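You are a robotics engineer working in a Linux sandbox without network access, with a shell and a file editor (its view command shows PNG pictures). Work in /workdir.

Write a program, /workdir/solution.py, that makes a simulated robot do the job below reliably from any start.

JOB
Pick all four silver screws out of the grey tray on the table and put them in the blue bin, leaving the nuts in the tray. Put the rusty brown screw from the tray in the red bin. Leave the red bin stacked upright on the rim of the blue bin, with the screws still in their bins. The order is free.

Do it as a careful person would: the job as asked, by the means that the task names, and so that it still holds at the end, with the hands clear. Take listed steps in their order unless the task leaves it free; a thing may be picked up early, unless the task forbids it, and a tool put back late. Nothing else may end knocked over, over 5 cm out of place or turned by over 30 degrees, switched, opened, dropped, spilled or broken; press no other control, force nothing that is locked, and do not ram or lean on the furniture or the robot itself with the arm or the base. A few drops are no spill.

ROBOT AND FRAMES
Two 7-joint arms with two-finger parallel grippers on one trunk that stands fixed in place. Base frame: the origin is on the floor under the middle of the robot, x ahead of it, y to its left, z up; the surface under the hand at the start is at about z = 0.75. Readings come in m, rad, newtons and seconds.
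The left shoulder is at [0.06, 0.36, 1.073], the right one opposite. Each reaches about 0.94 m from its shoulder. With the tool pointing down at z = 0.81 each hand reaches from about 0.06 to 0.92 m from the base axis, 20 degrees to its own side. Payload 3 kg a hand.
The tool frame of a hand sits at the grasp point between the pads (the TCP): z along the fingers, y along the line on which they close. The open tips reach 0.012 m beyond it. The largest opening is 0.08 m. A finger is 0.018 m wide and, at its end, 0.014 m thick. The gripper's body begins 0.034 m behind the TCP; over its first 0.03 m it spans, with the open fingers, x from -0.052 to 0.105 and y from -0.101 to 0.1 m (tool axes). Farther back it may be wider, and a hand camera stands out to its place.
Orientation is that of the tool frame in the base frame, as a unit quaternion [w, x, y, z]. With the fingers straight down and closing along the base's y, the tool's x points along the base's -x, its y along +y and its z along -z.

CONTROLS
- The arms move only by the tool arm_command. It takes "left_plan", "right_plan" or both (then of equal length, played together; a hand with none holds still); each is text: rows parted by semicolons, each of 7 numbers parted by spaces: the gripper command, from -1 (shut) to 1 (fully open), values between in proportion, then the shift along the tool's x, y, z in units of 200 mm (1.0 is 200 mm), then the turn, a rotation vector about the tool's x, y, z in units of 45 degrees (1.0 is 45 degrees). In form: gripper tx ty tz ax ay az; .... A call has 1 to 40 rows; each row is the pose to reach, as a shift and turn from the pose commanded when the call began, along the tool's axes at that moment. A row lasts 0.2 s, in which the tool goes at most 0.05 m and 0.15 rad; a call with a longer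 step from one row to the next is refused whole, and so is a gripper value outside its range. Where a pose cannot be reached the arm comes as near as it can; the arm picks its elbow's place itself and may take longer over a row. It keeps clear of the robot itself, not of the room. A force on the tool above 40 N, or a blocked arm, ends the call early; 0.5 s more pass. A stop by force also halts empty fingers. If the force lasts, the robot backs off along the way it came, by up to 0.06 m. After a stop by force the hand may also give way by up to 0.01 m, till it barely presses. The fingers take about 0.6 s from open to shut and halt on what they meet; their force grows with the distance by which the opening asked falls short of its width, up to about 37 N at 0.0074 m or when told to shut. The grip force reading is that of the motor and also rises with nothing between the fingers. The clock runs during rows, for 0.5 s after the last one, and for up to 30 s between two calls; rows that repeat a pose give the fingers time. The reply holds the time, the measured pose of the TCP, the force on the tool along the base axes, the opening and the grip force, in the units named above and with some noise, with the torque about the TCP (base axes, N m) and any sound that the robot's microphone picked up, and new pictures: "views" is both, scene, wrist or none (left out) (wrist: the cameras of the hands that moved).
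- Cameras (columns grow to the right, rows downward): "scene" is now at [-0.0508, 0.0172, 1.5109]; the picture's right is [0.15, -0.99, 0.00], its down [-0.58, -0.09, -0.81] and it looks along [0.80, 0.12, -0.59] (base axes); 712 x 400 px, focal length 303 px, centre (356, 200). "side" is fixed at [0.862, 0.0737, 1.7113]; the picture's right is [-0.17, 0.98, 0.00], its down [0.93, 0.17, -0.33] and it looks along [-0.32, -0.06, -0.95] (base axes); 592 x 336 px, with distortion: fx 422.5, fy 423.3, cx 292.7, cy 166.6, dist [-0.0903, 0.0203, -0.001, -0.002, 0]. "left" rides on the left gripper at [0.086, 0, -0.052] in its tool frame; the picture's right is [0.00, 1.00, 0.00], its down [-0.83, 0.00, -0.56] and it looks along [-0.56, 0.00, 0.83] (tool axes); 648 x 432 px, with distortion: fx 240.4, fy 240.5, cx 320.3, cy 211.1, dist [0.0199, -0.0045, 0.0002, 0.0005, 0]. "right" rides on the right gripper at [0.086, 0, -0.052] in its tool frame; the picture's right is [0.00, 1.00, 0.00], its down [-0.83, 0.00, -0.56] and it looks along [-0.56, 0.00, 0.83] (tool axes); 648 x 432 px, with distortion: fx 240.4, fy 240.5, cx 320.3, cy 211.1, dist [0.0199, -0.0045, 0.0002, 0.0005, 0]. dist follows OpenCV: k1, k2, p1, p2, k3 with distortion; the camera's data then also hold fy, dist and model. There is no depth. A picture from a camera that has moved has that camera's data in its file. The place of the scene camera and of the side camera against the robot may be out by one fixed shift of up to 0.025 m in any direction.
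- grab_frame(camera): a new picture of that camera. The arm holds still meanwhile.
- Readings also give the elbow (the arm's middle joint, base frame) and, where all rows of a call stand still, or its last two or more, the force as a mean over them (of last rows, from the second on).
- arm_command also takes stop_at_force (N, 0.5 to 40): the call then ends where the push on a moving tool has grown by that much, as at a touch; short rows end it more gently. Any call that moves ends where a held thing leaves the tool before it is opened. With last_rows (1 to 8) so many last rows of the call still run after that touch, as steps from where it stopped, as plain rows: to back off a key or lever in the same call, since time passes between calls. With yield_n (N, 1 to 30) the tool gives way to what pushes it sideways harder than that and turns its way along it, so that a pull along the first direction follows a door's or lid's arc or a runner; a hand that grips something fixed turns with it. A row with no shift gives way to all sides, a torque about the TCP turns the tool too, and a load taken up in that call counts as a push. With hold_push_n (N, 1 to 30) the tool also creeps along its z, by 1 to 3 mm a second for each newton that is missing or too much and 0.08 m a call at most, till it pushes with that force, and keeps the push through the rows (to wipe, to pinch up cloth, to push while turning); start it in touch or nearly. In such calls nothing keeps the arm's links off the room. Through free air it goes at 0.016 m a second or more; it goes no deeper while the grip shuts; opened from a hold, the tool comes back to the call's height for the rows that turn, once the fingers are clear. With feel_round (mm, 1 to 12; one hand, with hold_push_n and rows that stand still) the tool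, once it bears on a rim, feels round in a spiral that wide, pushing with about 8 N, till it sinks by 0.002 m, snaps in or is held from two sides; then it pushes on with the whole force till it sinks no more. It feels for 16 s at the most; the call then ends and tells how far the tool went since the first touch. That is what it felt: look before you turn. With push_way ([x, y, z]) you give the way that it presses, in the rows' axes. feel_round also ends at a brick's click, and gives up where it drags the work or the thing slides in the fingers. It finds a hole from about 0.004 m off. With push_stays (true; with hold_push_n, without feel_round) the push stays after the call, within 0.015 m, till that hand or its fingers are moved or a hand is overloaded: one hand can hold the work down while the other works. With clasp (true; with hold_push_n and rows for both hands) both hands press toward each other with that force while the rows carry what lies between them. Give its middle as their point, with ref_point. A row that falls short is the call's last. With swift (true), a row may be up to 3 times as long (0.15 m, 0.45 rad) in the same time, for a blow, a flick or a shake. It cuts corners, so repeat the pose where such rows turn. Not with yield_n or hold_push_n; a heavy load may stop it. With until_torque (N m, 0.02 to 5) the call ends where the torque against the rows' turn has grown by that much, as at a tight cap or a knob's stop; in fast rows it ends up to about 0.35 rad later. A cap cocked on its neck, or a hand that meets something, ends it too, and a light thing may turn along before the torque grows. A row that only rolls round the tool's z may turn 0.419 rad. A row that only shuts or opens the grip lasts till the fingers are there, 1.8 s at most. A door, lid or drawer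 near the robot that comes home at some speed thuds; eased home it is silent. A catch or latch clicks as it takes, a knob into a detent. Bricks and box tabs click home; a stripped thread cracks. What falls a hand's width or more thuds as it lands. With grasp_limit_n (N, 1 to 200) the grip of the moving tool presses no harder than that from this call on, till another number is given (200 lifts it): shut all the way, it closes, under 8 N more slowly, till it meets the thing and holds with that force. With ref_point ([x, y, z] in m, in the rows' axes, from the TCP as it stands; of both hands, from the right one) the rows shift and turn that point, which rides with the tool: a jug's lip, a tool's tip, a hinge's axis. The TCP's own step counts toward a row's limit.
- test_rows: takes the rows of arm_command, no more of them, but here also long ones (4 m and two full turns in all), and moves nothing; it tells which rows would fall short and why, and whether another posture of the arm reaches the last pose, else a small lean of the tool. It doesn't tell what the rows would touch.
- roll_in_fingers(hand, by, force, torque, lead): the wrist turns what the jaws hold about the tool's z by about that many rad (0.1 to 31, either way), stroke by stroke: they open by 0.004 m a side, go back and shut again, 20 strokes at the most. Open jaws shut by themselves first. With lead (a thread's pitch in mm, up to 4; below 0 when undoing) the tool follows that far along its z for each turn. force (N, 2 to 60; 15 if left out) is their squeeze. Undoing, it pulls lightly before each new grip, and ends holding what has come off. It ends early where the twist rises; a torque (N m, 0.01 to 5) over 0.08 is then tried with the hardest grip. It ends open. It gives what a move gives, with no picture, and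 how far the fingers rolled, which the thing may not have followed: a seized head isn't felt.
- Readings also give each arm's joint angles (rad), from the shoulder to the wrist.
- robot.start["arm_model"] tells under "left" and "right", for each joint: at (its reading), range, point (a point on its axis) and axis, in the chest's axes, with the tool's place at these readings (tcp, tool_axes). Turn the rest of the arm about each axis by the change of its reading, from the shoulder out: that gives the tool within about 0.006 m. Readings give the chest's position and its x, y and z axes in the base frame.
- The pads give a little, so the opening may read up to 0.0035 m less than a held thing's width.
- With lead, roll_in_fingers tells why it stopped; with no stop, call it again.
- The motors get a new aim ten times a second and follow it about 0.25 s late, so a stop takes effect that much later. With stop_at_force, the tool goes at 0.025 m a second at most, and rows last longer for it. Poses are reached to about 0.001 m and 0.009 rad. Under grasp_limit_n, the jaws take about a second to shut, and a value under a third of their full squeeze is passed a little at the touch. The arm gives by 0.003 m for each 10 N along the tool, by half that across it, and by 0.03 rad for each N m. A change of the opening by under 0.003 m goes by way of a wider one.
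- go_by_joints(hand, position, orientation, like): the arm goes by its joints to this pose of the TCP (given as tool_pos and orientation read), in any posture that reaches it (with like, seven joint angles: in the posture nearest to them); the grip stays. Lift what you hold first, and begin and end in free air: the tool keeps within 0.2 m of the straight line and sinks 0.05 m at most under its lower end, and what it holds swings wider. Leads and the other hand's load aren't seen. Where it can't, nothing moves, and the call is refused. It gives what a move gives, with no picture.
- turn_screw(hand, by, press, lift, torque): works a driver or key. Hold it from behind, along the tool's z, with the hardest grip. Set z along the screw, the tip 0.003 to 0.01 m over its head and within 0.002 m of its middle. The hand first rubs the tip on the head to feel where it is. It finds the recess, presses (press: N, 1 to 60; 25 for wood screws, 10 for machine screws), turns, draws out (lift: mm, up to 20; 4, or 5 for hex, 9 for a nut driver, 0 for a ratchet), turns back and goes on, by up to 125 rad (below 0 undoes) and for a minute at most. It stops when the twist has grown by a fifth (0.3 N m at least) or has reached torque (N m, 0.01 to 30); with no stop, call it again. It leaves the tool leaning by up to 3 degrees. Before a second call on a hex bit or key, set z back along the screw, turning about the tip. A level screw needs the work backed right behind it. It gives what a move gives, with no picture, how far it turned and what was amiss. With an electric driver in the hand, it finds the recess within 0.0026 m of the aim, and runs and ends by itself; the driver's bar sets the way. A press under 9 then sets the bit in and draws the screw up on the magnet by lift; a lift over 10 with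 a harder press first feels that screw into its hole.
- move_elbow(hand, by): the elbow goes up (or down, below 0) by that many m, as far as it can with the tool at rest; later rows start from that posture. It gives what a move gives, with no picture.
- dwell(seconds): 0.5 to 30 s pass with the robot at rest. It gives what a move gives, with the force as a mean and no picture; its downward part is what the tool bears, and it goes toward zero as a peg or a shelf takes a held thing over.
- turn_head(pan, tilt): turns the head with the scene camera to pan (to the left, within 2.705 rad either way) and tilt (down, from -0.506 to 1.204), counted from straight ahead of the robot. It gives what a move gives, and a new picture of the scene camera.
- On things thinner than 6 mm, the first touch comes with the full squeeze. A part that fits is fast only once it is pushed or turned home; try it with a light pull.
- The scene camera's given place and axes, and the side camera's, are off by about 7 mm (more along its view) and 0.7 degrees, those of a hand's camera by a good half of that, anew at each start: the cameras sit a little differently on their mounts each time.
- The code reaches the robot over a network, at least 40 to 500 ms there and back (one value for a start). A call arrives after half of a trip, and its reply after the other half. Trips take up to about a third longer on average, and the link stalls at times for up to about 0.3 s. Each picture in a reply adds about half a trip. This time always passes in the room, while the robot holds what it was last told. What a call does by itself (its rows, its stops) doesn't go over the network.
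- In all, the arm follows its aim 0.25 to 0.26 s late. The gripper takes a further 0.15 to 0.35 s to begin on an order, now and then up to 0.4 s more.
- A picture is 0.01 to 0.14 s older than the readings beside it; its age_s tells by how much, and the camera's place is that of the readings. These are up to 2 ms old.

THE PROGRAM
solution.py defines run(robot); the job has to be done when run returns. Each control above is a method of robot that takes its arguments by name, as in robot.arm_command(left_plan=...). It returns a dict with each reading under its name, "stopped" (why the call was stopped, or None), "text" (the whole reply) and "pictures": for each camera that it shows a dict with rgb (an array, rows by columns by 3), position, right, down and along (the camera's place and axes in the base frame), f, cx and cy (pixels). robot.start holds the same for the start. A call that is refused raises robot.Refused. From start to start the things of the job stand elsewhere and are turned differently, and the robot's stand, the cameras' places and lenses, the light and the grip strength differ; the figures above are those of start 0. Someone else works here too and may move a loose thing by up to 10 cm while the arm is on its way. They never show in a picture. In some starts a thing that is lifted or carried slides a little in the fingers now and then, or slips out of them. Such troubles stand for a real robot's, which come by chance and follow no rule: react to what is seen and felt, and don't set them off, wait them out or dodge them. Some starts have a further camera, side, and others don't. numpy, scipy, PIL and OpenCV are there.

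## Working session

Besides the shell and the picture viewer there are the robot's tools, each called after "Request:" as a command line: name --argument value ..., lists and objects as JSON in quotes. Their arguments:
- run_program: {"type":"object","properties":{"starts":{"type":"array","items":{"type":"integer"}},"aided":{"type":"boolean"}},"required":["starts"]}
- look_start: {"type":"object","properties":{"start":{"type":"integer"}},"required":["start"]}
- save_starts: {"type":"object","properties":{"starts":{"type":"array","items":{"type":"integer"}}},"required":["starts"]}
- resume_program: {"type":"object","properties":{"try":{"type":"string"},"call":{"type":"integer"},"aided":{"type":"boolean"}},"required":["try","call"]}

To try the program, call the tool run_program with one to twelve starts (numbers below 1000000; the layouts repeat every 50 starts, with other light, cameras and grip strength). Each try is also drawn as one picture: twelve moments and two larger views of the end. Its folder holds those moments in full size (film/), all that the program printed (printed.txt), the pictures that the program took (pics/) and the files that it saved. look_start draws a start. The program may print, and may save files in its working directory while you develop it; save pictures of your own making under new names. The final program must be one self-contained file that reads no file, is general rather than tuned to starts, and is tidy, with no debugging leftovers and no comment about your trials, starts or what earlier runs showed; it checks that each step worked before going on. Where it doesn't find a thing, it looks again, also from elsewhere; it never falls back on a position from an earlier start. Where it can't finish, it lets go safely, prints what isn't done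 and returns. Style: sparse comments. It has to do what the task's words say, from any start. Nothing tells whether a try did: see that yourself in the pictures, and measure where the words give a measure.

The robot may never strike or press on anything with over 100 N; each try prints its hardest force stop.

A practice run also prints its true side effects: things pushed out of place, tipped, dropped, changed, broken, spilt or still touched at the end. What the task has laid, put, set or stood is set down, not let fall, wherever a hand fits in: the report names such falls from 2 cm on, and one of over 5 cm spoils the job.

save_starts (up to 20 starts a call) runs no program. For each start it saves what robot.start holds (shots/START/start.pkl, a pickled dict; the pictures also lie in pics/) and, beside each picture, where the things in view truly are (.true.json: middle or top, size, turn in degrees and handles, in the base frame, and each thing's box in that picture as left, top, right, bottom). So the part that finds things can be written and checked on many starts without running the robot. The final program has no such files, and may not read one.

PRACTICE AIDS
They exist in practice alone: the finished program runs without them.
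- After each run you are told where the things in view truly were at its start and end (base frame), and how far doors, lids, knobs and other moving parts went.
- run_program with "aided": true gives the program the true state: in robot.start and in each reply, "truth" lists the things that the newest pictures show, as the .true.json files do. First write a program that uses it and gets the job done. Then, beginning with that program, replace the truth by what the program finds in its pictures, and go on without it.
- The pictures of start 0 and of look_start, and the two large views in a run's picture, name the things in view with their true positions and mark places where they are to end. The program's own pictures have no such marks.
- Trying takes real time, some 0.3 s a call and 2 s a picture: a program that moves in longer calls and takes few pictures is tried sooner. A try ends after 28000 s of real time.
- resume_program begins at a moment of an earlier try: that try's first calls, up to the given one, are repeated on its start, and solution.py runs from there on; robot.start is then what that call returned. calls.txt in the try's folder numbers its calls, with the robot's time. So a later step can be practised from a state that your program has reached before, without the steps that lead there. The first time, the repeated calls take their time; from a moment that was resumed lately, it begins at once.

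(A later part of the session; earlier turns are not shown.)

```bash
cd /workdir; cat src/c_parts.py src/d_motion.py
```

```text
# ---------------------------------------------------------------- screws and nuts

class Part:
    """A nut or a screw on a level surface; its x axis points to a screw's head."""

    SCREW = [rod((-12, 3), (8.5, 3)), rod((8.5, 5.6), (9.5, 5.6), (12, 2.5))]
    NUT = [rod((-2.5, 5.4), (2.5, 5.4))]
    REST = {"lying": (-7.5 * DEG, 4.5 * MM), "standing": (90 * DEG, 12 * MM), "nut": (-90 * DEG, 2.5 * MM)}

    def __init__(self, form, yaw, spot, score=0.0):
        self.form, self.yaw, self.spot, self.score = form, yaw, spot, score
        pitch, height = self.REST[form]
        self.pose = Pose(spot + UP * height, about(UP, yaw) @ about(Y, pitch))
        self.pieces = [self.pose.apply(piece) for piece in (self.NUT if form == "nut" else self.SCREW)]
        self.axis = self.pose.apply(np.outer(span(9 * MM, 3 * MM) * (form != "nut"), X))
        self.colour = None

    def gap(self, other):
        return norm(self.axis[:, None, :2] - other.axis[:, :2]).min()

    def contrast(self, view, evidence, spots):
        """How much more evidence lies inside the part's outline than round it, were it at each of the spots."""
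        centre = view.project(self.spot)
        pixel = norm(view.project(self.spot + view.pose.R[:, 0] * MM) - centre)
        half = int(np.clip(32 * pixel, 8, 120))
        inside = fill((6 * half + 3,) * 2, [(view.project(piece) - centre + half) * 3 + 1 for piece in self.pieces])
        apart = cv2.distanceTransform((~inside).astype(np.uint8), cv2.DIST_L2, 3) / (3 * pixel)
        band = (apart > 0.7) & (apart < 3.5)
        kernel = inside / inside.sum() - band / band.sum()
        kernel = cv2.resize(kernel, (2 * half + 1,) * 2, interpolation=cv2.INTER_AREA) * 9
        pixels = view.project(spots)
        low = np.clip(pixels.min(axis=0) - half - 2, 0, np.array(evidence.shape[::-1]) - 2).astype(int)
        high = np.maximum(pixels.max(axis=0) + half + 3, low + 2).astype(int)
        window = evidence[low[1]:high[1], low[0]:high[0]]
        return sample(cv2.filter2D(window, -1, kernel, borderType=cv2.BORDER_CONSTANT), pixels - low)


FORMS = [("nut", 0.0), ("standing", 0.0)] + [("lying", yaw) for yaw in np.arange(0, 360, 10) * DEG]


def standing_out(view, on_foam):
    """For each pixel: how clearly it differs from the surface round it, and how much it looks like rust."""
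    ground = cv2.medianBlur(view.rgb.astype(np.uint8), 45).astype(np.float32)
    ratio = np.log((cv2.GaussianBlur(view.rgb, (0, 0), 0.6) + 15) / (ground + 15))
    redness = ratio[..., 0] - ratio[..., 2]
    if on_foam:
        return np.clip((np.maximum(ratio.max(axis=2), 0.8 * redness) - 0.2) / 0.35, 0, 1), redness - 0.55
    return np.clip((np.abs(redness) + 0.3 * np.abs(ratio[..., 1]) - 0.1) / 0.2, 0, 1), redness - 0.1


def distinct(parts, gap):
    kept = []
    for part in sorted(parts, key=lambda part: -part.score):
        if all(part.gap(other) > gap for other in kept):
            kept.append(part)
    return kept


def find_parts(views, masks, middle, radius, forms):
    """The parts on the level of `middle`, clearest first. The masks tell where each view shows that level."""
    axis = span(radius, MM)
    spots = middle + np.stack(np.meshgrid(axis, axis, [0]), axis=-1)[:, :, 0]
    images = [standing_out(view, middle[2] > TABLE + FOAM / 2) for view in views]
    evidence = [image[0] * mask for image, mask in zip(images, masks)]
    shown = np.array([sample(mask, view.project(spots)) > 0.9 for view, mask in zip(views, masks)])
    hints = np.array([sample(cv2.GaussianBlur(image, (0, 0), 1.5), view.project(spots + UP * 3 * MM))
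                      for view, image in zip(views, evidence)])
    enough = shown.sum(axis=0) >= min(2, len(views))
    seeds = enough & ((hints * shown).sum(axis=0) > 0.45 * shown.sum(axis=0))
    candidates = []
    for blob in blobs(morph(morph(seeds, cv2.MORPH_OPEN, 1), cv2.MORPH_DILATE, 5) & enough, 30)[:40]:
        near, weight = spots[blob], shown[:, blob]
        for form, yaw in forms:
            model = Part(form, yaw, near.mean(axis=0))
            scores = np.array([model.contrast(view, image, near) if seen.any() else np.zeros(len(near))
                               for view, image, seen in zip(views, evidence, weight)])
            score = ((scores * weight).sum(axis=0) / weight.sum(axis=0) + np.where(weight, scores, 1).min(axis=0)) / 2
            while score.max() > 0.3:
                best = score.argmax()
                part = Part(form, yaw, near[best], score[best])
                rust = [np.median(sample(image[1], view.project(part.axis))) for view, image in zip(views, images)]
                part.colour = "rusty" if weight[:, best] @ rust > 0 else "silver"
                candidates.append(part)
                score[norm(near - part.spot) < 8 * MM] = 0
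    nuts = distinct([part for part in candidates if part.form == "nut" and part.colour == "silver"], 8 * MM)
    screws = distinct([part for part in candidates if part.form != "nut"], 6 * MM)
    for screw in screws:
        screw.score -= 0.65 * sum(nut.score - 0.3 for nut in nuts if nut.gap(screw) < 6 * MM)
    screws = distinct([screw for screw in screws if screw.score > 0.35], 6 * MM)
    return screws + [nut for nut in nuts if all(nut.gap(screw) > 7 * MM for screw in screws)]


# ---------------------------------------------------------------- room and arms

class Ground:
    """Heights over the table: the boxes, the small parts, and whatever has not been seen to be free."""

    CORNER, CELL, SIZE, COARSE = np.array([-0.1, -0.88]), 2 * MM, (640, 880), 4

    def __init__(self):
        index = np.moveaxis(np.indices(self.SIZE), 0, -1)
        self.cells = np.dstack([self.CORNER + (index + 0.5) * self.CELL, np.full(self.SIZE, TABLE)])
        self.coarse = self.cells[self.COARSE // 2::self.COARSE, self.COARSE // 2::self.COARSE]
        self.unknown = np.where(self.coarse[..., 0] < 0.2, TABLE, TALL)
        self.build([], [])

    def carve(self, view, boxes):
        """A ray that reaches the wood, or a known box, has crossed free air."""
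        free = view.wood()
        boxes = sorted(boxes, key=lambda box: box.pose.p[2] + box.top)
        for z in np.arange(TABLE, TALL, 0.015):
            while boxes and boxes[0].pose.p[2] + boxes[0].top <= z + MM:
                free = free | (view.draw(boxes.pop(0).placed()) & ~view.covered)
            sure = morph(morph(free, cv2.MORPH_CLOSE, 2), cv2.MORPH_ERODE, 2)
            higher = self.unknown > z
            seen = sample(sure, view.project(self.coarse[higher] + UP * (z - TABLE))) > 0.9
            self.unknown[higher] = np.where(seen, z, self.unknown[higher])

    def build(self, boxes, parts):
        for box in boxes:
            self.unknown[box.covers(self.coarse, 6 * MM)] = TABLE
        for part in parts:
            self.unknown[norm(self.coarse - part.spot) < 0.03] = TABLE
        height = np.kron(cv2.dilate(self.unknown, disc(1)), np.ones((self.COARSE, self.COARSE)))
        for box in boxes:
            under = box.covers(self.cells)
            u, v, _ = box.pose.local(self.cells[under]).T
            top = box.pose.apply(np.column_stack([u, v, box.relief(u, v)]))[:, 2]
            height[under] = np.maximum(height[under], top)
        height = cv2.dilate(height, disc(1))
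        for part in parts:
            points = np.vstack(part.pieces)
            under = fill(self.SIZE, [((points[:, :2] - self.CORNER) / self.CELL - 0.5)[:, ::-1]])
            height[under] = np.maximum(height[under], points[:, 2].max())
        self.tight, self.wide = (cv2.dilate(height.astype(np.float32), disc(cells)) for cells in (1, 8))

    def at(self, points, wide=False):
        i, j = (np.clip((points[..., k] - self.CORNER[k]) / self.CELL, 0, self.SIZE[k] - 1).astype(int) for k in (0, 1))
        return (self.wide if wide else self.tight)[i, j]

    def clearance(self, poses, cloud, wide=False):
        """How far each pose can sink before a point of the cloud touches."""
        gaps = [np.zeros(0)]
        for first in range(0, len(poses.p), 1000):
            points = poses[first:first + 1000].apply(cloud)
            gaps.append((points[..., 2] - self.at(points, wide)).min(axis=1))
        return np.concatenate(gaps)


class Arm:
    WRIST_BEHIND, WRIST_ASIDE, LENGTH = 0.207, 0.088, 0.714

    def __init__(self, robot, side, ground):
        self.robot, self.side, self.ground = robot, side, ground
        self.sign = 1 if side == "left" else -1
        model = robot.start["arm_model"][side]
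        self.shoulder = np.add(robot.start["chest position"], model["point"][0])
        self.spin_range = model["range"][6]
        self.read(robot.start)
        self.aim, self.grip = self.tool, self.opening
        self.load, self.rest = NOTHING, None
        self.mount = np.zeros(6)
        self.blocked = []

    def read(self, reply):
        w, x, y, z = reply[self.side + "_orientation"]
        self.tool = Pose(reply[self.side + "_tool_pos"], Rotation.from_quat([x, y, z, w]).as_matrix())
        self.opening = reply[self.side + "_opening"]

    def picture(self):
        return self.robot.grab_frame(camera=self.side)["pictures"][self.side]

    def calibrate(self):
        for _ in range(3):
            mount, share = Pads().mount(self.picture(), self.tool, self.opening)
            if share > 0.8:
                self.mount = mount
                return
        raise Trouble(f"the {self.side} camera does not show the finger pads")

    def view(self):
        own = fingers(self.opening) + [grid((-30, 18), (-100, 100), (-34, -36)) * MM, self.load]
        return View(self.picture(), self.mount, [self.tool.apply(piece) for piece in own if len(piece)])

    def cloud(self, opening=None):
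        return np.vstack([HAND, self.load] + fingers(max(self.grip, self.opening) if opening is None else opening))

    def chart(self, poses):
        """Position, lean and yaw, with the yaw unwound as the wrist's last joint has to go; and that joint's angle."""
        pointing = poses.R[..., 2]
        axis = np.cross(-UP, pointing)
        lean = axis * (np.arccos(np.clip(-pointing[..., 2], -1, 1)) / np.maximum(norm(axis), 1e-9))[..., None]
        flat = turn(-lean) @ poses.R @ DOWN
        outward = poses.p - self.shoulder
        bearing, middle = np.arctan2(outward[..., 1], outward[..., 0]), np.mean(self.spin_range)
        spin = middle + wrap(self.sign * (np.arctan2(flat[..., 1, 0], flat[..., 0, 0]) - bearing) - middle)
        return np.concatenate([poses.p, lean[..., :2], (bearing + self.sign * spin)[..., None]], axis=-1), spin

    def strain(self, poses):
        """A cost for coming near the arm's limits; infinite beyond them."""
        pointing = poses.R[..., 2]
        wrist = poses.p - self.WRIST_BEHIND * pointing - self.shoulder
        along = (wrist * pointing).sum(axis=-1)
        spare = self.LENGTH - np.hypot(along, norm(np.cross(wrist, pointing)) - self.WRIST_ASIDE)
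        spin = self.chart(poses)[1]
        spare_spin = np.minimum(spin - self.spin_range[0], self.spin_range[1] - spin) - 0.15
        cost = np.exp(-np.abs(spare) / 0.01) + 2 * np.exp(-np.abs(spare_spin) / 0.25)
        for pose in self.blocked:
            cost = cost + 5 * np.exp(-(norm(poses.p - pose.p) / 0.05) ** 2 - 5 * (3 - (poses.R * pose.R).sum((-1, -2))))
        return np.where((spare > 0) & (spare_spin > 0), cost, np.inf)

    def effort(self, poses):
        return self.strain(poses) + 0.2 * np.abs(self.chart(poses)[0][..., 5] - self.chart(self.aim)[0][5])

    def line(self, start, end, pace=0.035):
        step = start.step_to(end)
        count = int(max(norm(step[:3]), norm(step[3:]) * 0.27) / pace) + 1
        return [start.nudged(step * (k + 1) / count) for k in range(count)]

    def route(self, goal, margin=0.02):
        """A way to the goal that keeps the hand and its load above the ground."""
        start, end = self.chart(self.aim)[0], self.chart(goal)[0]
        count = int(max(norm((end - start)[:2]) / 0.025, norm((end - start)[3:]) / 0.11)) + 1
        way = np.linspace(start, end, 3 * count + 1)
        poses = Pose(way[:, :3], turn(way[:, 3:] * [1, 1, 0]) @ attitudes(way[:, 5]))
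        needed = way[:, 2] - self.ground.clearance(poses, self.cloud(), wide=True) + margin
        apart = np.abs(np.subtract.outer(*[np.arange(len(way))] * 2))
        poses.p[:, 2] = np.maximum(way[:, 2], (needed - 0.01 * np.maximum(apart - 3, 0)).max(axis=1))
        corners = [self.aim] + [poses[k] for k in range(0, len(way), 3)] + [goal]
        return [pose for a, b in zip(corners, corners[1:]) for pose in self.line(a, b)]

    def plan(self, poses):
        steps = np.array([self.aim.step_to(pose) for pose in poses]) / np.repeat([0.2, 45 * DEG], 3)
        grip = np.clip(self.grip / 0.04 - 1, -1, 1)
        return {self.side + "_plan": ";".join(" ".join(f"{n:.5f}" for n in (grip, *step)) for step in steps)}

    def can_follow(self, poses):
        thinned = poses[::-1][::len(poses) // 40 + 1][::-1]
        return "fall short" not in self.robot.test_rows(**self.plan(thinned))["text"]

    def follow(self, poses, **options):
        """Go through the poses; tells whether something stopped the arm on the way."""
        for first in range(0, len(poses), 40):
            rows = poses[first:first + 40]
            reply = self.robot.arm_command(**self.plan(rows), **options)
            self.read(reply)
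            error, way = rows[-1].step_to(self.tool), norm(rows[-1].p - self.aim.p)
            short = norm(error[:3]) > 5 * MM + 0.015 * way or norm(error[3:]) > 0.04
            self.aim = self.tool if short or reply["stopped"] else rows[-1].nudged(error * (way + 0.07) / (way + 0.2))
            if "as much as was asked" in (reply["stopped"] or ""):
                return True
            if self.rest and self.opening < 2.5 * MM:
                raise Trouble("the load slipped out of the fingers")
            if short or reply["stopped"]:
                self.blocked.append(poses[-1])
                raise Trouble(f"the {self.side} arm did not get to its goal")
        return False

    def travel(self, goal):
        self.follow(self.route(goal))

    def feel(self, goal, force=2.5):
        """Go straight toward the goal, slowly at the end; tells whether the hand touched something first."""
        way = goal.p - self.aim.p
        near = goal.shifted(-way * 0.012 / norm(way)) if norm(way) > 0.012 else self.aim
        return self.follow(self.line(self.aim, near) + self.line(near, goal, 1.5 * MM), stop_at_force=force)

    def rise(self, height):
        self.follow(self.line(self.aim, self.aim.shifted(UP * height)))

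        self.grip = opening
        self.follow([self.aim] * 4)

    def release(self, opening, height):
        self.load, self.rest = NOTHING, None
        self.set_grip(opening)
        self.rise(height)

    def hover(self, goals, cost, height):
        """Go to `height` over the cheapest goal that the arm can reach, and return that goal's index."""
        order = np.argsort(cost)[:np.isfinite(cost).sum()]
        for _ in range(12):
            if not len(order):
                break
            goal = goals[order[0]]
            above = goal.shifted(UP * height)
            if self.can_follow(self.route(above) + [goal]):
                self.travel(above)
                return order[0]
            order = order[norm(rotation_vector(goal.R.T @ goals.R[order])) > 8 * DEG]
        raise Trouble(f"the {self.side} arm cannot get there")

    def park(self):
        home = Pose(self.shoulder + [0.33, 0.2 * self.sign, 0.05], attitudes(0.3 * self.sign))
        if norm(home.p - self.aim.p) > 0.01:
            self.travel(home)
```

```bash
cd /workdir; cat src/e_job.py
```

```text
# ---------------------------------------------------------------- choosing poses

RELEASE, BIN_OPENING = 22 * MM, 32 * MM


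def leaning(R):
    return np.arccos(np.clip(-R[..., 2, 2], -1, 1))


def vantages(arm, target, distance, unlike, slant):
    """Poses from which the hand's camera sees the target, past its load and from another side than `unlike` did."""
    yaw, pitch, angle, far = grid(YAWS, np.arange(-30, 16, 15) * DEG, np.array([12, 22, 32]) * DEG,
                                  distance * np.array([1, 1.2, 1.45, 1.75, 2.1])).T
    R = attitudes(yaw, pitch)
    aside = np.clip(12 * arm.load[:, 1].mean(), -0.55, 0.55) if len(arm.load) else 0.0
    ray = (R @ about(Y, -angle) @ about(X, aside))[..., 2]
    poses = Pose(target - ray * far[:, None] - R @ CAMERA, R)
    cost = 5 * np.log(far / distance) + ((angle - pitch - slant) / (15 * DEG)) ** 2
    cost += np.abs(pitch) * (1.5 + 10 * abs(aside))
    for view in unlike:
        earlier = (target - view.pose.p) / norm(target - view.pose.p)
        cost += 5 * np.maximum(1 - norm(ray - earlier) / 0.7, 0)
    cost[arm.ground.clearance(poses, arm.cloud(), wide=True) < 0.015] = np.inf
    return poses, cost + arm.effort(poses)


class Hold:
    """A way to take a screw: the jaws' turns against it, their opening, the place along it, the widest it can be."""

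    def __init__(self, turns, opening, along, widest, cost):
        self.turns, self.cost = np.array(turns) * DEG, cost
        self.opening, self.along, self.widest = opening * MM, along * MM, widest * MM

    def poses(self, arm, screw):
        pitches = np.array([0, 6, 12, 17, 22, 28, -6, -12, -17, -22, -28]) * DEG
        R = attitudes(*grid(screw.yaw + self.turns, pitches, span(15 * DEG, 1.5 * DEG)).T)
        spot = screw.pose.apply(X * self.along)
        low_side = np.clip(-R[:, 2, 0] * 25, -6, 6) * MM
        poses = Pose(spot - R[..., 2] * TIP - R[..., 0] * low_side[:, None], R)
        tips = np.vstack(fingers(self.opening))
        air = 9 * MM if screw.form == "standing" else 0
        poses.p[:, 2] += screw.spot[2] + air - poses.apply(tips)[..., 2].min(axis=1)
        bite = TIP - ((spot - poses.p) * R[..., 2]).sum(axis=1)
        cost = self.cost + 4 * np.exp(-bite / (1.5 * MM)) + (leaning(R) / (20 * DEG)) ** 2 + arm.effort(poses)
        cost[bite < -0.5 * MM] = np.inf
        able = np.isfinite(cost)
        swept = np.vstack([tips] + fingers(max(self.opening - 0.016, 0)) + [HAND + UP * 1.5 * MM])
        cost[able] += np.where(arm.ground.clearance(poses[able], swept) > -0.3 * MM, 0, np.inf)
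        return poses, cost


HOLDS = {"standing": [Hold(range(0, 360, 15), 22, -8, 8, 0)],
         "lying": [Hold([0, 180], 16, -2, 7.5, 0), Hold([0, 180], 19, 9, 13, 1), Hold([0, 180], 13, -8, 7.5, 2),
                   Hold([20, -20, 160, 200], 22, 0, 13, 2), Hold([90, 270], 35, 0, 27, 3)]}


def releases(arm, bin, load):
    """Poses that bring the load as near the bin's floor as the hand can go."""
    R = bin.pose.R @ attitudes(*grid(YAWS, span(30 * DEG, 10 * DEG), span(24 * DEG, 8 * DEG)).T)
    spots = bin.pose.apply(grid([-30, -5, 20, 28, 36], [-8, 0, 8], [0]) * MM + UP * 0.03)
    R, spots = np.repeat(R, len(spots), axis=0), np.tile(spots, (len(R), 1))
    poses = Pose(spots - R[..., 2] * TIP, R)
    poses = poses[np.isfinite(arm.strain(poses))]
    poses.p[:, 2] -= arm.ground.clearance(poses, np.vstack([HAND, load] + fingers(RELEASE))) - 2.5 * MM
    fall = poses.apply(load)[..., 2].min(axis=1, initial=np.inf) - bin.pose.p[2] - BIN_FLOOR
    cost = np.maximum(fall - 0.012, 0) / 0.004 + (leaning(poses.R) / (20 * DEG)) ** 2 + arm.effort(poses)
    return poses, np.where(fall < 0.042, cost, np.inf)


def bin_grips():
    """Tool poses, in a bin's frame, that pinch a side wall at its middle rib."""
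    side, yaw, pitch = grid([1, -1], [0, np.pi], span(28 * DEG, 4 * DEG)).T
    return Pose(np.column_stack([side * 0 - 12, side * 43.2, 51 + 8 * np.abs(pitch)]) * MM, attitudes(yaw, pitch))


def seat(blue, side, outward=0.0, height=BIN_LEDGE, roll=0.0):
    """The red bin over the blue one, rolled about its feet on the gripped side."""
    feet = np.multiply.outer(side, Y * BIN_FOOT)
    R = about(X, -side * roll)
    shift = np.multiply.outer(side, Y * outward) + [0.5 * MM, 0, height]
    return blue.pose @ Pose(feet - (R @ feet[..., None])[..., 0] + shift, R)


# ---------------------------------------------------------------- the job

class Job:
    def __init__(self, robot):
        self.robot, self.ground = robot, Ground()
        self.arms = [Arm(robot, side, self.ground) for side in ("left", "right")]
        self.tray, self.red, self.blue = Tray(), Bin("red"), Bin("blue")
        self.bins = {"silver": self.blue, "rusty": self.red}
        self.missing = {"silver": 4, "rusty": 1}
        self.stacked = False
        self.parts, self.strays, self.misses = [], [], []

    # ------------------------------------------------------------ looking

    def boxes(self):
        return [box for box in (self.tray, self.red, self.blue) if box.pose]

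    def update(self, without=None):
        self.ground.build(self.boxes(), [part for part in self.parts if part is not without])

    def nearest_arm(self, point):
        return min(self.arms, key=lambda arm: norm(point - arm.shoulder))

    def other(self, arm):
        return self.arms[arm is self.arms[0]]

    def look(self, arm, target, distance, unlike=(), slant=24 * DEG):
        self.other(arm).park()
        arm.hover(*vantages(arm, target, distance, unlike, slant), 0.0)
        view = arm.view()
        self.ground.carve(view, self.boxes())
        self.update()
        return view

    def look_twice(self, arm, target, distance, slant=24 * DEG):
        first = self.look(arm, target, distance, (), slant)
        return [first, self.look(arm, target, distance, [first], slant)]

    def hints(self, box):
        """Where the box may be: where it was, where the head sees it, where a hand sees it."""
        if box.pose:
            yield box.pose
            box.pose = None
        for arm in self.arms:
            arm.park()
        for pan in (0.15, 0.7, -0.5):
            yield from box.guesses(View(self.robot.turn_head(pan=pan, tilt=0.85)["pictures"]["scene"]))[:1]
        for spot in grid([0.4, 0.7], [0.4, 0.1, -0.3], [TABLE]):
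            yield from box.guesses(self.look(self.nearest_arm(spot), spot, 0.38))[:2]

    def locate(self, box, arm=None, looks=2):
        """Measure the box's pose with a hand's camera; returns the views."""
        for pose in self.hints(box):
            for _ in range(2):
                views = []
                while len(views) < looks:
                    middle = pose.apply(UP * box.patch_level)
                    views.append(self.look(arm or self.nearest_arm(middle), middle, box.distance, views))
                    pose, share = box.find(views, pose)
                    if share < 0.6:
                        break
                else:
                    box.pose = pose
                    self.update()
                    return views
                pose, share = box.find(views[-1:], pose)
                if share < 0.4:
                    break
        raise Trouble(f"the {box.name} was not found")

    def confirm(self, arm, bin, goal):
        """A last look from just above a bin; returns the goal, moved along with the bin."""
        in_bin = bin.pose.inverse() @ goal
        pose, share = bin.refine([arm.view()], bin.pose, bin.FLAT, (5, 3))
        if share < 0.6 or norm(pose.p - bin.pose.p) > 6 * MM:
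            raise Trouble(f"the {bin.name} has moved")
        return pose @ in_bin

    def scan(self, views, middle, radius, forms=FORMS):
        if middle[2] > TABLE + FOAM / 2:
            masks = [self.tray.shape(view, self.tray.pose, 3 * MM) for view in views]
        else:
            boxes = [piece for box in self.boxes() for piece in box.placed()]
            masks = [morph(view.wood(), cv2.MORPH_CLOSE, 12) & ~morph(view.draw(boxes), cv2.MORPH_DILATE, 3)
                     for view in views]
        return find_parts(views, [mask & ~view.covered for mask, view in zip(masks, views)], middle, radius, forms)

    def survey(self):
        views = self.locate(self.tray, looks=3)
        self.parts = self.scan(views, np.append(self.tray.pose.p[:2], TABLE + FOAM), 0.22)
        for spot in self.strays:
            found = self.scan(self.look_twice(self.nearest_arm(spot), spot, 0.2), spot, 0.15)
            self.parts = distinct(self.parts + found, 5 * MM)
        self.update()

    def missed(self, screw):
        """The holds that have failed at this screw's place."""
        return [hold for spot, hold in self.misses if norm(spot - screw.spot) < 8 * MM]

    def screws(self, colour):
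        screws = [part for part in self.parts if part.form != "nut" and part.colour == colour]
        return sorted(screws, key=lambda screw: 0.06 * len(self.missed(screw)) - screw.score)

    # ------------------------------------------------------------ screws

    def plan_pick(self, screw):
        """The arm and hold for a screw; an arm that also reaches the bin is preferred."""
        self.update(without=screw)
        options = []
        for arm in self.arms:
            cost, hold = min(((hold.poses(arm, screw)[1].min() + 1.5 * self.missed(screw).count(hold), hold)
                              for hold in HOLDS[screw.form]), key=lambda option: option[0])
            if np.isfinite(cost):
                cost += min(releases(arm, self.bins[screw.colour], UP[None] * TIP)[1].min(initial=np.inf), 14)
                options.append((cost, arm, hold))
        self.update()
        if not options:
            self.give_up(screw, None, "no hand can take hold of the screw")
        return min(options, key=lambda option: option[0])[1:]

    def give_up(self, screw, hold, reason):
        self.parts = [part for part in self.parts if part is not screw]
        self.misses.append((screw.spot, hold))
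        raise Trouble(reason)

    def examine(self, screw):
        """The screw as two close views show it."""
        arm = self.plan_pick(screw)[0]
        seen = self.scan(self.look_twice(arm, screw.spot, 0.15), screw.spot, 0.06)
        self.parts = [part for part in self.parts if norm(part.spot - screw.spot) > 0.045]
        self.parts = distinct(self.parts + [part for part in seen if norm(part.spot - screw.spot) < 0.05], 5 * MM)
        for part in self.screws(screw.colour):
            if part.gap(screw) < 5 * MM:
                return part
        self.give_up(screw, None, "no screw lies where one was seen")

    def pick(self, screw):
        screw = self.examine(screw)
        arm, hold = self.plan_pick(screw)
        self.other(arm).park()
        self.update(without=screw)
        poses, cost = hold.poses(arm, screw)
        self.update()
        arm.grip = hold.opening
        goal = poses[arm.hover(poses, cost, 0.045)]
        close = self.scan([arm.view()], screw.spot, 0.03, [(screw.form, screw.yaw)])
        close = next((part for part in close if norm(part.spot - screw.spot) < 5 * MM), None)
        if close is None:
            self.give_up(screw, hold, "the screw has moved")
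        goal = goal.shifted(close.spot - screw.spot)
        arm.follow(arm.line(arm.aim, goal.shifted(UP * 0.03)))
        touched = arm.feel(goal if screw.form == "standing" else goal.shifted(-UP * 3 * MM))
        if not touched or arm.tool.p[2] < goal.p[2] + 3 * MM:
            arm.set_grip(0)
        if not 2.5 * MM < arm.opening < hold.widest:
            arm.release(hold.opening, 0.04)
            self.give_up(screw, hold, "the fingers did not close on a screw")
        self.parts.remove(screw)
        self.misses.append((screw.spot, hold))
        self.update()
        arm.load = (arm.tool.inverse() @ close.pose).apply(np.vstack(Part.SCREW)[::2])
        arm.rest = arm.tool.shifted(-close.spot)
        arm.rise(0.03)
        return arm

    def deposit(self, arm, bin):
        self.locate(bin, arm, looks=1)
        poses, cost = releases(arm, bin, arm.load)
        goal = self.confirm(arm, bin, poses[arm.hover(poses, cost, 0.085)])
        arm.follow(arm.line(arm.aim, goal.shifted(UP * 0.06)))
        arm.feel(goal, 3)
        if arm.tool.apply(arm.load)[:, 2].min() > bin.pose.p[2] + BIN_FLOOR + 0.044:
            arm.blocked.append(goal)
            raise Trouble(f"the hand met something over the {bin.name}")
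        if arm.opening < 2.5 * MM:
            raise Trouble("the screw slipped out of the fingers")
        arm.release(RELEASE, 0.07)

    def set_down(self, arm):
        """Put the load on the bare table: a screw where both arms reach it, the red bin turned like the blue one."""
        bulky = np.ptp(arm.load) > 0.1
        middle = np.array([0.42, 0.15 * arm.sign * bulky, TABLE])
        self.look(arm, middle, 0.3)
        room = cv2.distanceTransform((self.ground.tight < TABLE + MM).astype(np.uint8), cv2.DIST_L2, 3) * Ground.CELL
        x, y, yaw = grid(np.arange(0.28, 0.7, 0.03), span(0.48, 0.03), YAWS).T
        places = Pose(np.column_stack([x, y, np.full(len(x), TABLE)]), about(UP, yaw))
        poses = places @ arm.rest
        free = sample(room, ((places.p[:, :2] - Ground.CORNER) / Ground.CELL)[:, ::-1])
        cost = arm.effort(poses) + 40 * np.maximum(0.14 - free, 0) + 8 * norm(places.p - middle)
        if bulky and self.blue.pose:
            cost += norm(places.R[..., 0] - self.blue.pose.R[:, 0])
        able = np.isfinite(cost) & (free > 0.04)
        able[able] = self.ground.clearance(poses[able], arm.cloud(BIN_OPENING), wide=True) > -3 * MM
        best = arm.hover(poses, np.where(able, cost, np.inf), 0.03)
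        if not arm.feel(poses[best].shifted(-UP * 0.012)) or arm.tool.p[2] > poses.p[best, 2] + 0.02:
            raise Trouble("the table was not felt under the load")
        if bulky:
            self.red.pose = places[best]
            self.update()
        else:
            self.strays.append(places.p[best])
        arm.release(BIN_OPENING if bulky else RELEASE, 0.06)

    def bring(self, colour):
        if not self.screws(colour):
            self.survey()
        if not self.screws(colour):
            raise Trouble(f"no {colour} screw is in sight")
        bin = self.bins[colour]
        if not bin.pose:
            self.locate(bin)
        arm = self.pick(self.screws(colour)[0])
        for _ in range(3):
            if arm.opening < 2.5 * MM or bin.pose and not np.isfinite(releases(arm, bin, arm.load)[1]).any():
                break
            if self.attempt(self.deposit, arm, bin):
                self.missing[colour] -= 1
                break

    # ------------------------------------------------------------ stacking

    def plan_grip(self):
        """The arm and the costs of the grips; a grip that only serves to turn the bin round costs more."""
        grips, options = bin_grips(), []
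        sides = np.sign(grips.p[:, 1])
        cloud = np.vstack([HAND] + fingers(BIN_OPENING))
        stages = [self.red.pose @ grips, seat(self.blue, sides, -3 * MM, BIN_LEDGE, 5 * DEG) @ grips,
                  seat(self.blue, sides, 5 * MM) @ grips]
        barred = [np.where(self.ground.clearance(poses, cloud) < MM, np.inf, 0) for poses in stages]
        for arm in self.arms:
            take, tilted, level = (arm.strain(poses) + bar for poses, bar in zip(stages, barred))
            cost = (leaning(grips.R) / (12 * DEG)) ** 2 + take + np.minimum(tilted + level, 12)
            options.append((cost.min(), arm, cost, np.isfinite(tilted + level)))
        return min(options, key=lambda option: option[0])[1:]

    def take_red(self, arm, cost):
        self.other(arm).park()
        arm.grip = BIN_OPENING
        best = arm.hover(self.red.pose @ bin_grips(), cost, 0.075)
        grip = bin_grips()[best]
        goal = self.confirm(arm, self.red, self.red.pose @ grip)
        arm.follow(arm.line(arm.aim, goal.shifted(UP * 0.045)))
        if not arm.feel(goal, 3):
            arm.set_grip(0)
        if not 4 * MM < arm.opening < 14 * MM:
            arm.blocked.append(goal)
            arm.release(BIN_OPENING, 0.05)
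            raise Trouble("the fingers did not close on the red bin's wall")
        arm.rest = grip
        arm.load = grip.local(np.vstack([grid(span(85, 8.5), span(51, 8.5), [0]) * MM,
                                         frame((-85, 85), (-51, 51), -75)]))
        self.red.pose = None
        self.update()
        arm.rise(0.03)
        return best

    def place_red(self, arm):
        """Stand the near feet on the blue bin's ledge, hold them against its wall and lower the far ones."""
        self.locate(self.blue, arm, looks=1)
        grip = arm.rest
        side = np.sign(grip.p[1])

        def tool(*args):
            return seat(self.blue, side, *args) @ grip

        def feet():
            return arm.tool.apply(grip.local(Y * side * BIN_FOOT))[2] - TABLE

        arm.hover(tool(-3 * MM, BIN_LEDGE, 5 * DEG)[None], [0], 0.025)
        touched, ledge = arm.feel(tool(-3 * MM, BIN_LEDGE - 5 * MM, 5 * DEG), 2), feet()
        if touched and abs(ledge - BIN_LEDGE) < 3 * MM:
            arm.follow([tool(-3 * MM, ledge + 2 * MM, 5 * DEG)])
            arm.feel(tool(2.5 * MM, ledge + 2 * MM, 5 * DEG), 6)
            arm.feel(tool(4 * MM, ledge + 2 * MM, 0), 4)
            if arm.feel(tool(4.5 * MM, ledge - 3 * MM, 0), 2) and feet() < ledge + 1.8 * MM:
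                self.blue.pose = self.blue.pose.nudged([0, side * 3 * MM, 0, 0, 0, 0])
                self.red.pose = seat(self.blue, side)
                self.update()
                arm.release(BIN_OPENING, 0.06)
                return
        arm.rise(0.025)
        raise Trouble("the red bin's feet did not sink into the blue bin's rim")

    def check_stack(self):
        middle = self.red.pose.apply(UP * 0.02)
        views = self.look_twice(self.nearest_arm(middle), middle, 0.22, 48 * DEG)
        pose, share = self.red.refine(views, self.red.pose, Bin.FREE, (16, 10, 5, 3, 3))
        if share < 0.6:
            self.red.pose = None
            raise Trouble("the red bin is not on the blue one")
        for view in views:
            view.covered |= morph(view.draw(self.red.placed(pose)), cv2.MORPH_DILATE, 4)
        self.red.pose = pose
        self.blue.pose, share = self.blue.refine(views, self.blue.pose, Bin.FLAT)
        self.update()
        error = np.abs(seat(self.blue, 1).step_to(pose))
        if share < 0.5 or (error > [7 * MM, 5 * MM, 3.5 * MM, 2.5 * DEG, 3 * DEG, 4 * DEG]).any():
            raise Trouble("the red bin sits askew on the blue one")
        self.stacked = True

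    def stack(self):
        if not self.red.pose or self.red.pose.p[2] < TABLE + 0.02:
            self.locate(self.blue)
            self.locate(self.red)
        arm, cost, reaches = self.plan_grip()
        if reaches[self.take_red(arm, cost)]:
            if self.attempt(self.place_red, arm) or arm.opening > 2.5 * MM and self.attempt(self.place_red, arm):
                self.check_stack()

    # ------------------------------------------------------------ all of it

    def attempt(self, step, *args):
        try:
            step(*args)
            return True
        except (Trouble, self.robot.Refused) as trouble:
            print(trouble)
            return False

    def empty_hands(self):
        for arm in self.arms:
            if arm.rest and arm.opening < 2.5 * MM:
                if np.ptp(arm.load) < 0.1:
                    self.strays.append(np.append(arm.tool.p[:2], TABLE))
                arm.load, arm.rest = NOTHING, None
                self.parts = []
            if arm.rest:
                self.set_down(arm)

    def persist(self, step, done, tries):
        for _ in range(tries):
            if self.attempt(self.empty_hands) and not done():
                self.attempt(step)

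    def prepare(self):
        for arm in self.arms:
            arm.calibrate()
        for bin in self.bins.values():
            self.locate(bin)

    def do(self):
        self.attempt(self.prepare)
        for colour, tries in (("silver", 14), ("rusty", 6)):
            self.persist(lambda: self.bring(colour), lambda: not self.missing[colour], tries)
        self.persist(self.stack, lambda: self.stacked, 6)
        self.attempt(self.empty_hands)
        for arm in self.arms:
            self.attempt(arm.park)
        for colour, count in self.missing.items():
            if count:
                print(f"Not done: {count} {colour} screw(s) not put in the {self.bins[colour].name}.")
        if not self.stacked:
            print("Not done: the red bin is not stacked on the blue bin.")


def run(robot):
    Job(robot).do()
```

```bash
cd /workdir; cat dev/wrap.py; cat build.sh; ls runs | tail -20; ls runs/011_start13
```

```text
# ======== practice wrapper (not part of the final program)
import pickle, time, traceback
np.set_printoptions(suppress=True, linewidth=170, precision=4)
LOG, TRUTH, CLOCK = [], {"now": [], "last": {}}, [0.0]


def _pack(v):
    return dict(png=cv2.imencode(".png", v.rgb.astype(np.uint8))[1], p=v.pose.p, R=v.pose.R, focal=v.focal, centre=v.centre,
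                dist=v.dist, covered=np.packbits(v.covered), truth=v.truth)


class Spy:
    def __init__(self, robot):
        self.robot, self.start, self.Refused, self.n = robot, robot.start, robot.Refused, 0

    def __getattr__(self, name):
        def call(**kw):
            self.n += 1
            r = getattr(self.robot, name)(**kw)
            if name == "arm_command":
                side = "left" if "left_plan" in kw else "right"
                LOG.append(("move", self.n, side, r[side + "_tool_pos"], r[side + "_orientation"], r[side + "_joint angles"], r[side + "_elbow"], r[side + "_opening"], r[side + "_wrist_force"], r["text"][:r["text"].find("time_s")], kw[side + "_plan"].split(";")[-1], r["stopped"]))
            CLOCK[0] = r.get("time_s", CLOCK[0])
            if r.get("stopped") and "as much as was asked" not in r["stopped"]:
                print(f"      #{self.n} STOP {r['stopped'][:150]}")
            for line in r["text"].split("\n"):
                if "sound" in line.lower():
                    print(f"      #{self.n} {line[:150]}")
            if name == "test_rows" and "fall short" in r["text"]:
                print(f"      #{self.n} test_rows {r['text'][:200]}")
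            if r.get("pictures") and "truth" in r:
                TRUTH["now"] = r["truth"]
                for t in r["truth"]:
                    if t["name"] in ("red parts bin", "blue parts bin", "grey tray", "rusty screw"):
                        old = TRUTH["last"].get(t["name"])
                        if old and (norm(np.subtract(old["centre"], t["centre"])) > 0.0025 or abs(old["yaw"] - t["yaw"]) > 2) and t["name"] != "rusty screw":
                            print(f"      #{self.n} TRUTH {t['name']} {old['centre']} {old['yaw']} -> {t['centre']} {t['yaw']} tilt {t['tilt']}")
                        TRUTH["last"][t["name"]] = t
            return r
        return call


_view_init = View.__init__
def _init(self, *a, **k):
    _view_init(self, *a, **k)
    self.truth = TRUTH["now"]
    self.index = len(VIEWS)
    VIEWS.append(_pack(self))
VIEWS = []
View.__init__ = _init


def _show(x):
    if isinstance(x, Part):
        return f"{x.form}/{x.colour}/{round(x.yaw / DEG)}@{x.spot[:2].round(3)}:{x.score:.2f}"
    if isinstance(x, Arm):
        return x.side
    if isinstance(x, Box):
        return x.name
    if isinstance(x, Pose):
        return f"{x.p.round(4)} yaw {np.degrees(np.arctan2(x.R[1, 0], x.R[0, 0])):.1f} p/r {np.degrees(np.arcsin(-x.R[2, 0])):.1f}/{np.degrees(np.arcsin(x.R[2, 1])):.1f}"
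    if isinstance(x, Hold):
        return f"hold(open {x.opening}, along {x.along})"
    if isinstance(x, (tuple, list)):
        return "(" + ", ".join(_show(y) for y in x[:8]) + ")"
    if isinstance(x, View):
        return f"v{x.index}"
    if isinstance(x, np.ndarray):
        return str(x.round(4)) if x.size < 7 else "..."
    return f"{x:.4f}" if isinstance(x, float) else str(x)[:30]


def _trace(cls, name, result=True, after=None):
    if not hasattr(cls, name):
        return
    f = getattr(cls, name)
    def g(self, *a, **k):
        if not result and name != "locate":
            print(f"[{CLOCK[0]:.0f}s] {name} {_show(a)}")
        r = f(self, *a, **k)
        if result:
            print(f"    {name} {_show(self) if cls is not Job else ''} {_show(a)} -> {_show(r) if not after else after(self, a, r)}")
        return r
    setattr(cls, name, g)


for _n in ("survey", "pick", "deposit", "set_down", "take_red", "place_red", "stack", "locate", "rake", "check_stack", "reposition_red"):
    _trace(Job, _n, False)
_trace(Job, "plan_pick")
_trace(Box, "find")
_trace(Arm, "feel", after=lambda s, a, r: f"{r} at {_show(s.tool)} F {[e for e in LOG if e[0] == 'move'][-1][8]}")
_trace(Arm, "set_grip", after=lambda s, a, r: f"{s.opening}")
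_trace(Arm, "calibrate", after=lambda s, a, r: f"{s.mount}")

_follow = Arm.follow
def _logged_follow(self, poses, **k):
    try:
        return _follow(self, poses, **k)
    except Trouble:
        print(f"      SHORT {_show(poses[-1])} err {poses[-1].step_to(self.tool) * 1000} {LOG[-1][5:7] + LOG[-1][9:10]}")
        raise
    finally:
        LOG.append(("goal", self.side, poses[-1].p, poses[-1].R))
        if len(self.load) > 200 and "stop_at_force" in k:
            for t in self.robot.grab_frame(camera="scene").get("truth", []):
                if t["name"].endswith("parts bin"):
                    print("        ", t["name"][:4], t["centre"], t["yaw"], t["tilt"], end="")
            print()
Arm.follow = _logged_follow

_refine = Shape.refine
def _logged_refine(self, views, start, slack, *a, **k):
    r = _refine(self, views, start, slack, *a, **k)
    if isinstance(self, Box):
        LOG.append(("refine", self.name, [v.index for v in views], (start.p, start.R), (r[0].p, r[0].R), r[1]))
        import sys
        if sys._getframe(1).f_code.co_name != "fit":
            print(f"    refine {self.name} {_show(views)} step {start.step_to(r[0]) * 1000} share {r[1]:.2f}")
    return r
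Shape.refine = _logged_refine

_check = Job.check_stack
def _logged_check(self):
    try:
        _check(self)
    finally:
        if self.red.pose:
            print("check", (seat(self.blue, 1).step_to(self.red.pose) / np.repeat([MM, DEG], 3)).round(1), TRUTH["last"].get("red parts bin", {}).get("tilt"))
Job.check_stack = _logged_check

_scan = Job.scan
def _logged_scan(self, views, middle, radius, *a):
    parts = _scan(self, views, middle, radius, *a)
    LOG.append(("scan", [v.index for v in views], middle, radius, a, [(b.pose.p, b.pose.R) if b.pose else None for b in (self.tray, self.red, self.blue)]))
    true = [t for v in views for t in v.truth if "screw" in t["name"]]
    out = []
    for p in parts:
        if p.form != "nut":
            d = min([norm(np.subtract(t["centre"], p.pose.p)) for t in true], default=9)
            out.append(_show(p) + (f" err {d * 1000:.1f}" if d < 0.007 else " FALSE" if true or views[-1].truth else ""))
    print(f"    scan {_show(views)} nuts {sum(p.form == 'nut' for p in parts)} | " + " | ".join(out))
    return parts
Job.scan = _logged_scan

_run = run
def run(robot):
    import contextlib
    t = time.process_time()
    with open("trace.txt", "w") as f, contextlib.redirect_stdout(f):
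        try:
            _run(Spy(robot))
        except Exception:
            print(traceback.format_exc())
    print("|".join(l.strip()[:70] for l in open("trace.txt") if l[0] not in " [")[-400:])
    print("cpu", round(time.process_time() - t), "views", len(VIEWS))
    pickle.dump((VIEWS, LOG), open("log.pkl", "wb"))
#!/bin/bash
cd /workdir
cat src/[a-e]_*.py > solution.py
if [ "$1" != final ]; then echo -e "\n\nOVERRIDE = ${1:-False}" >> solution.py; cat dev/wrap.py >> solution.py; [ -n "$2" ] && cat $2 >> solution.py; fi
python3 -c "import solution" && wc -l solution.py
007_start9
008_start0
008_start9
009_start1
009_start11
009_start12
009_start13
009_start2
009_start4
009_start5
009_start6
009_start7
009_start8
010_start11
011_start11
011_start13
011_start14
011_start22
011_start3
011_start8
calls.txt
film
film.png
log.pkl
pics
printed.txt
solution.py
trace.txt
```

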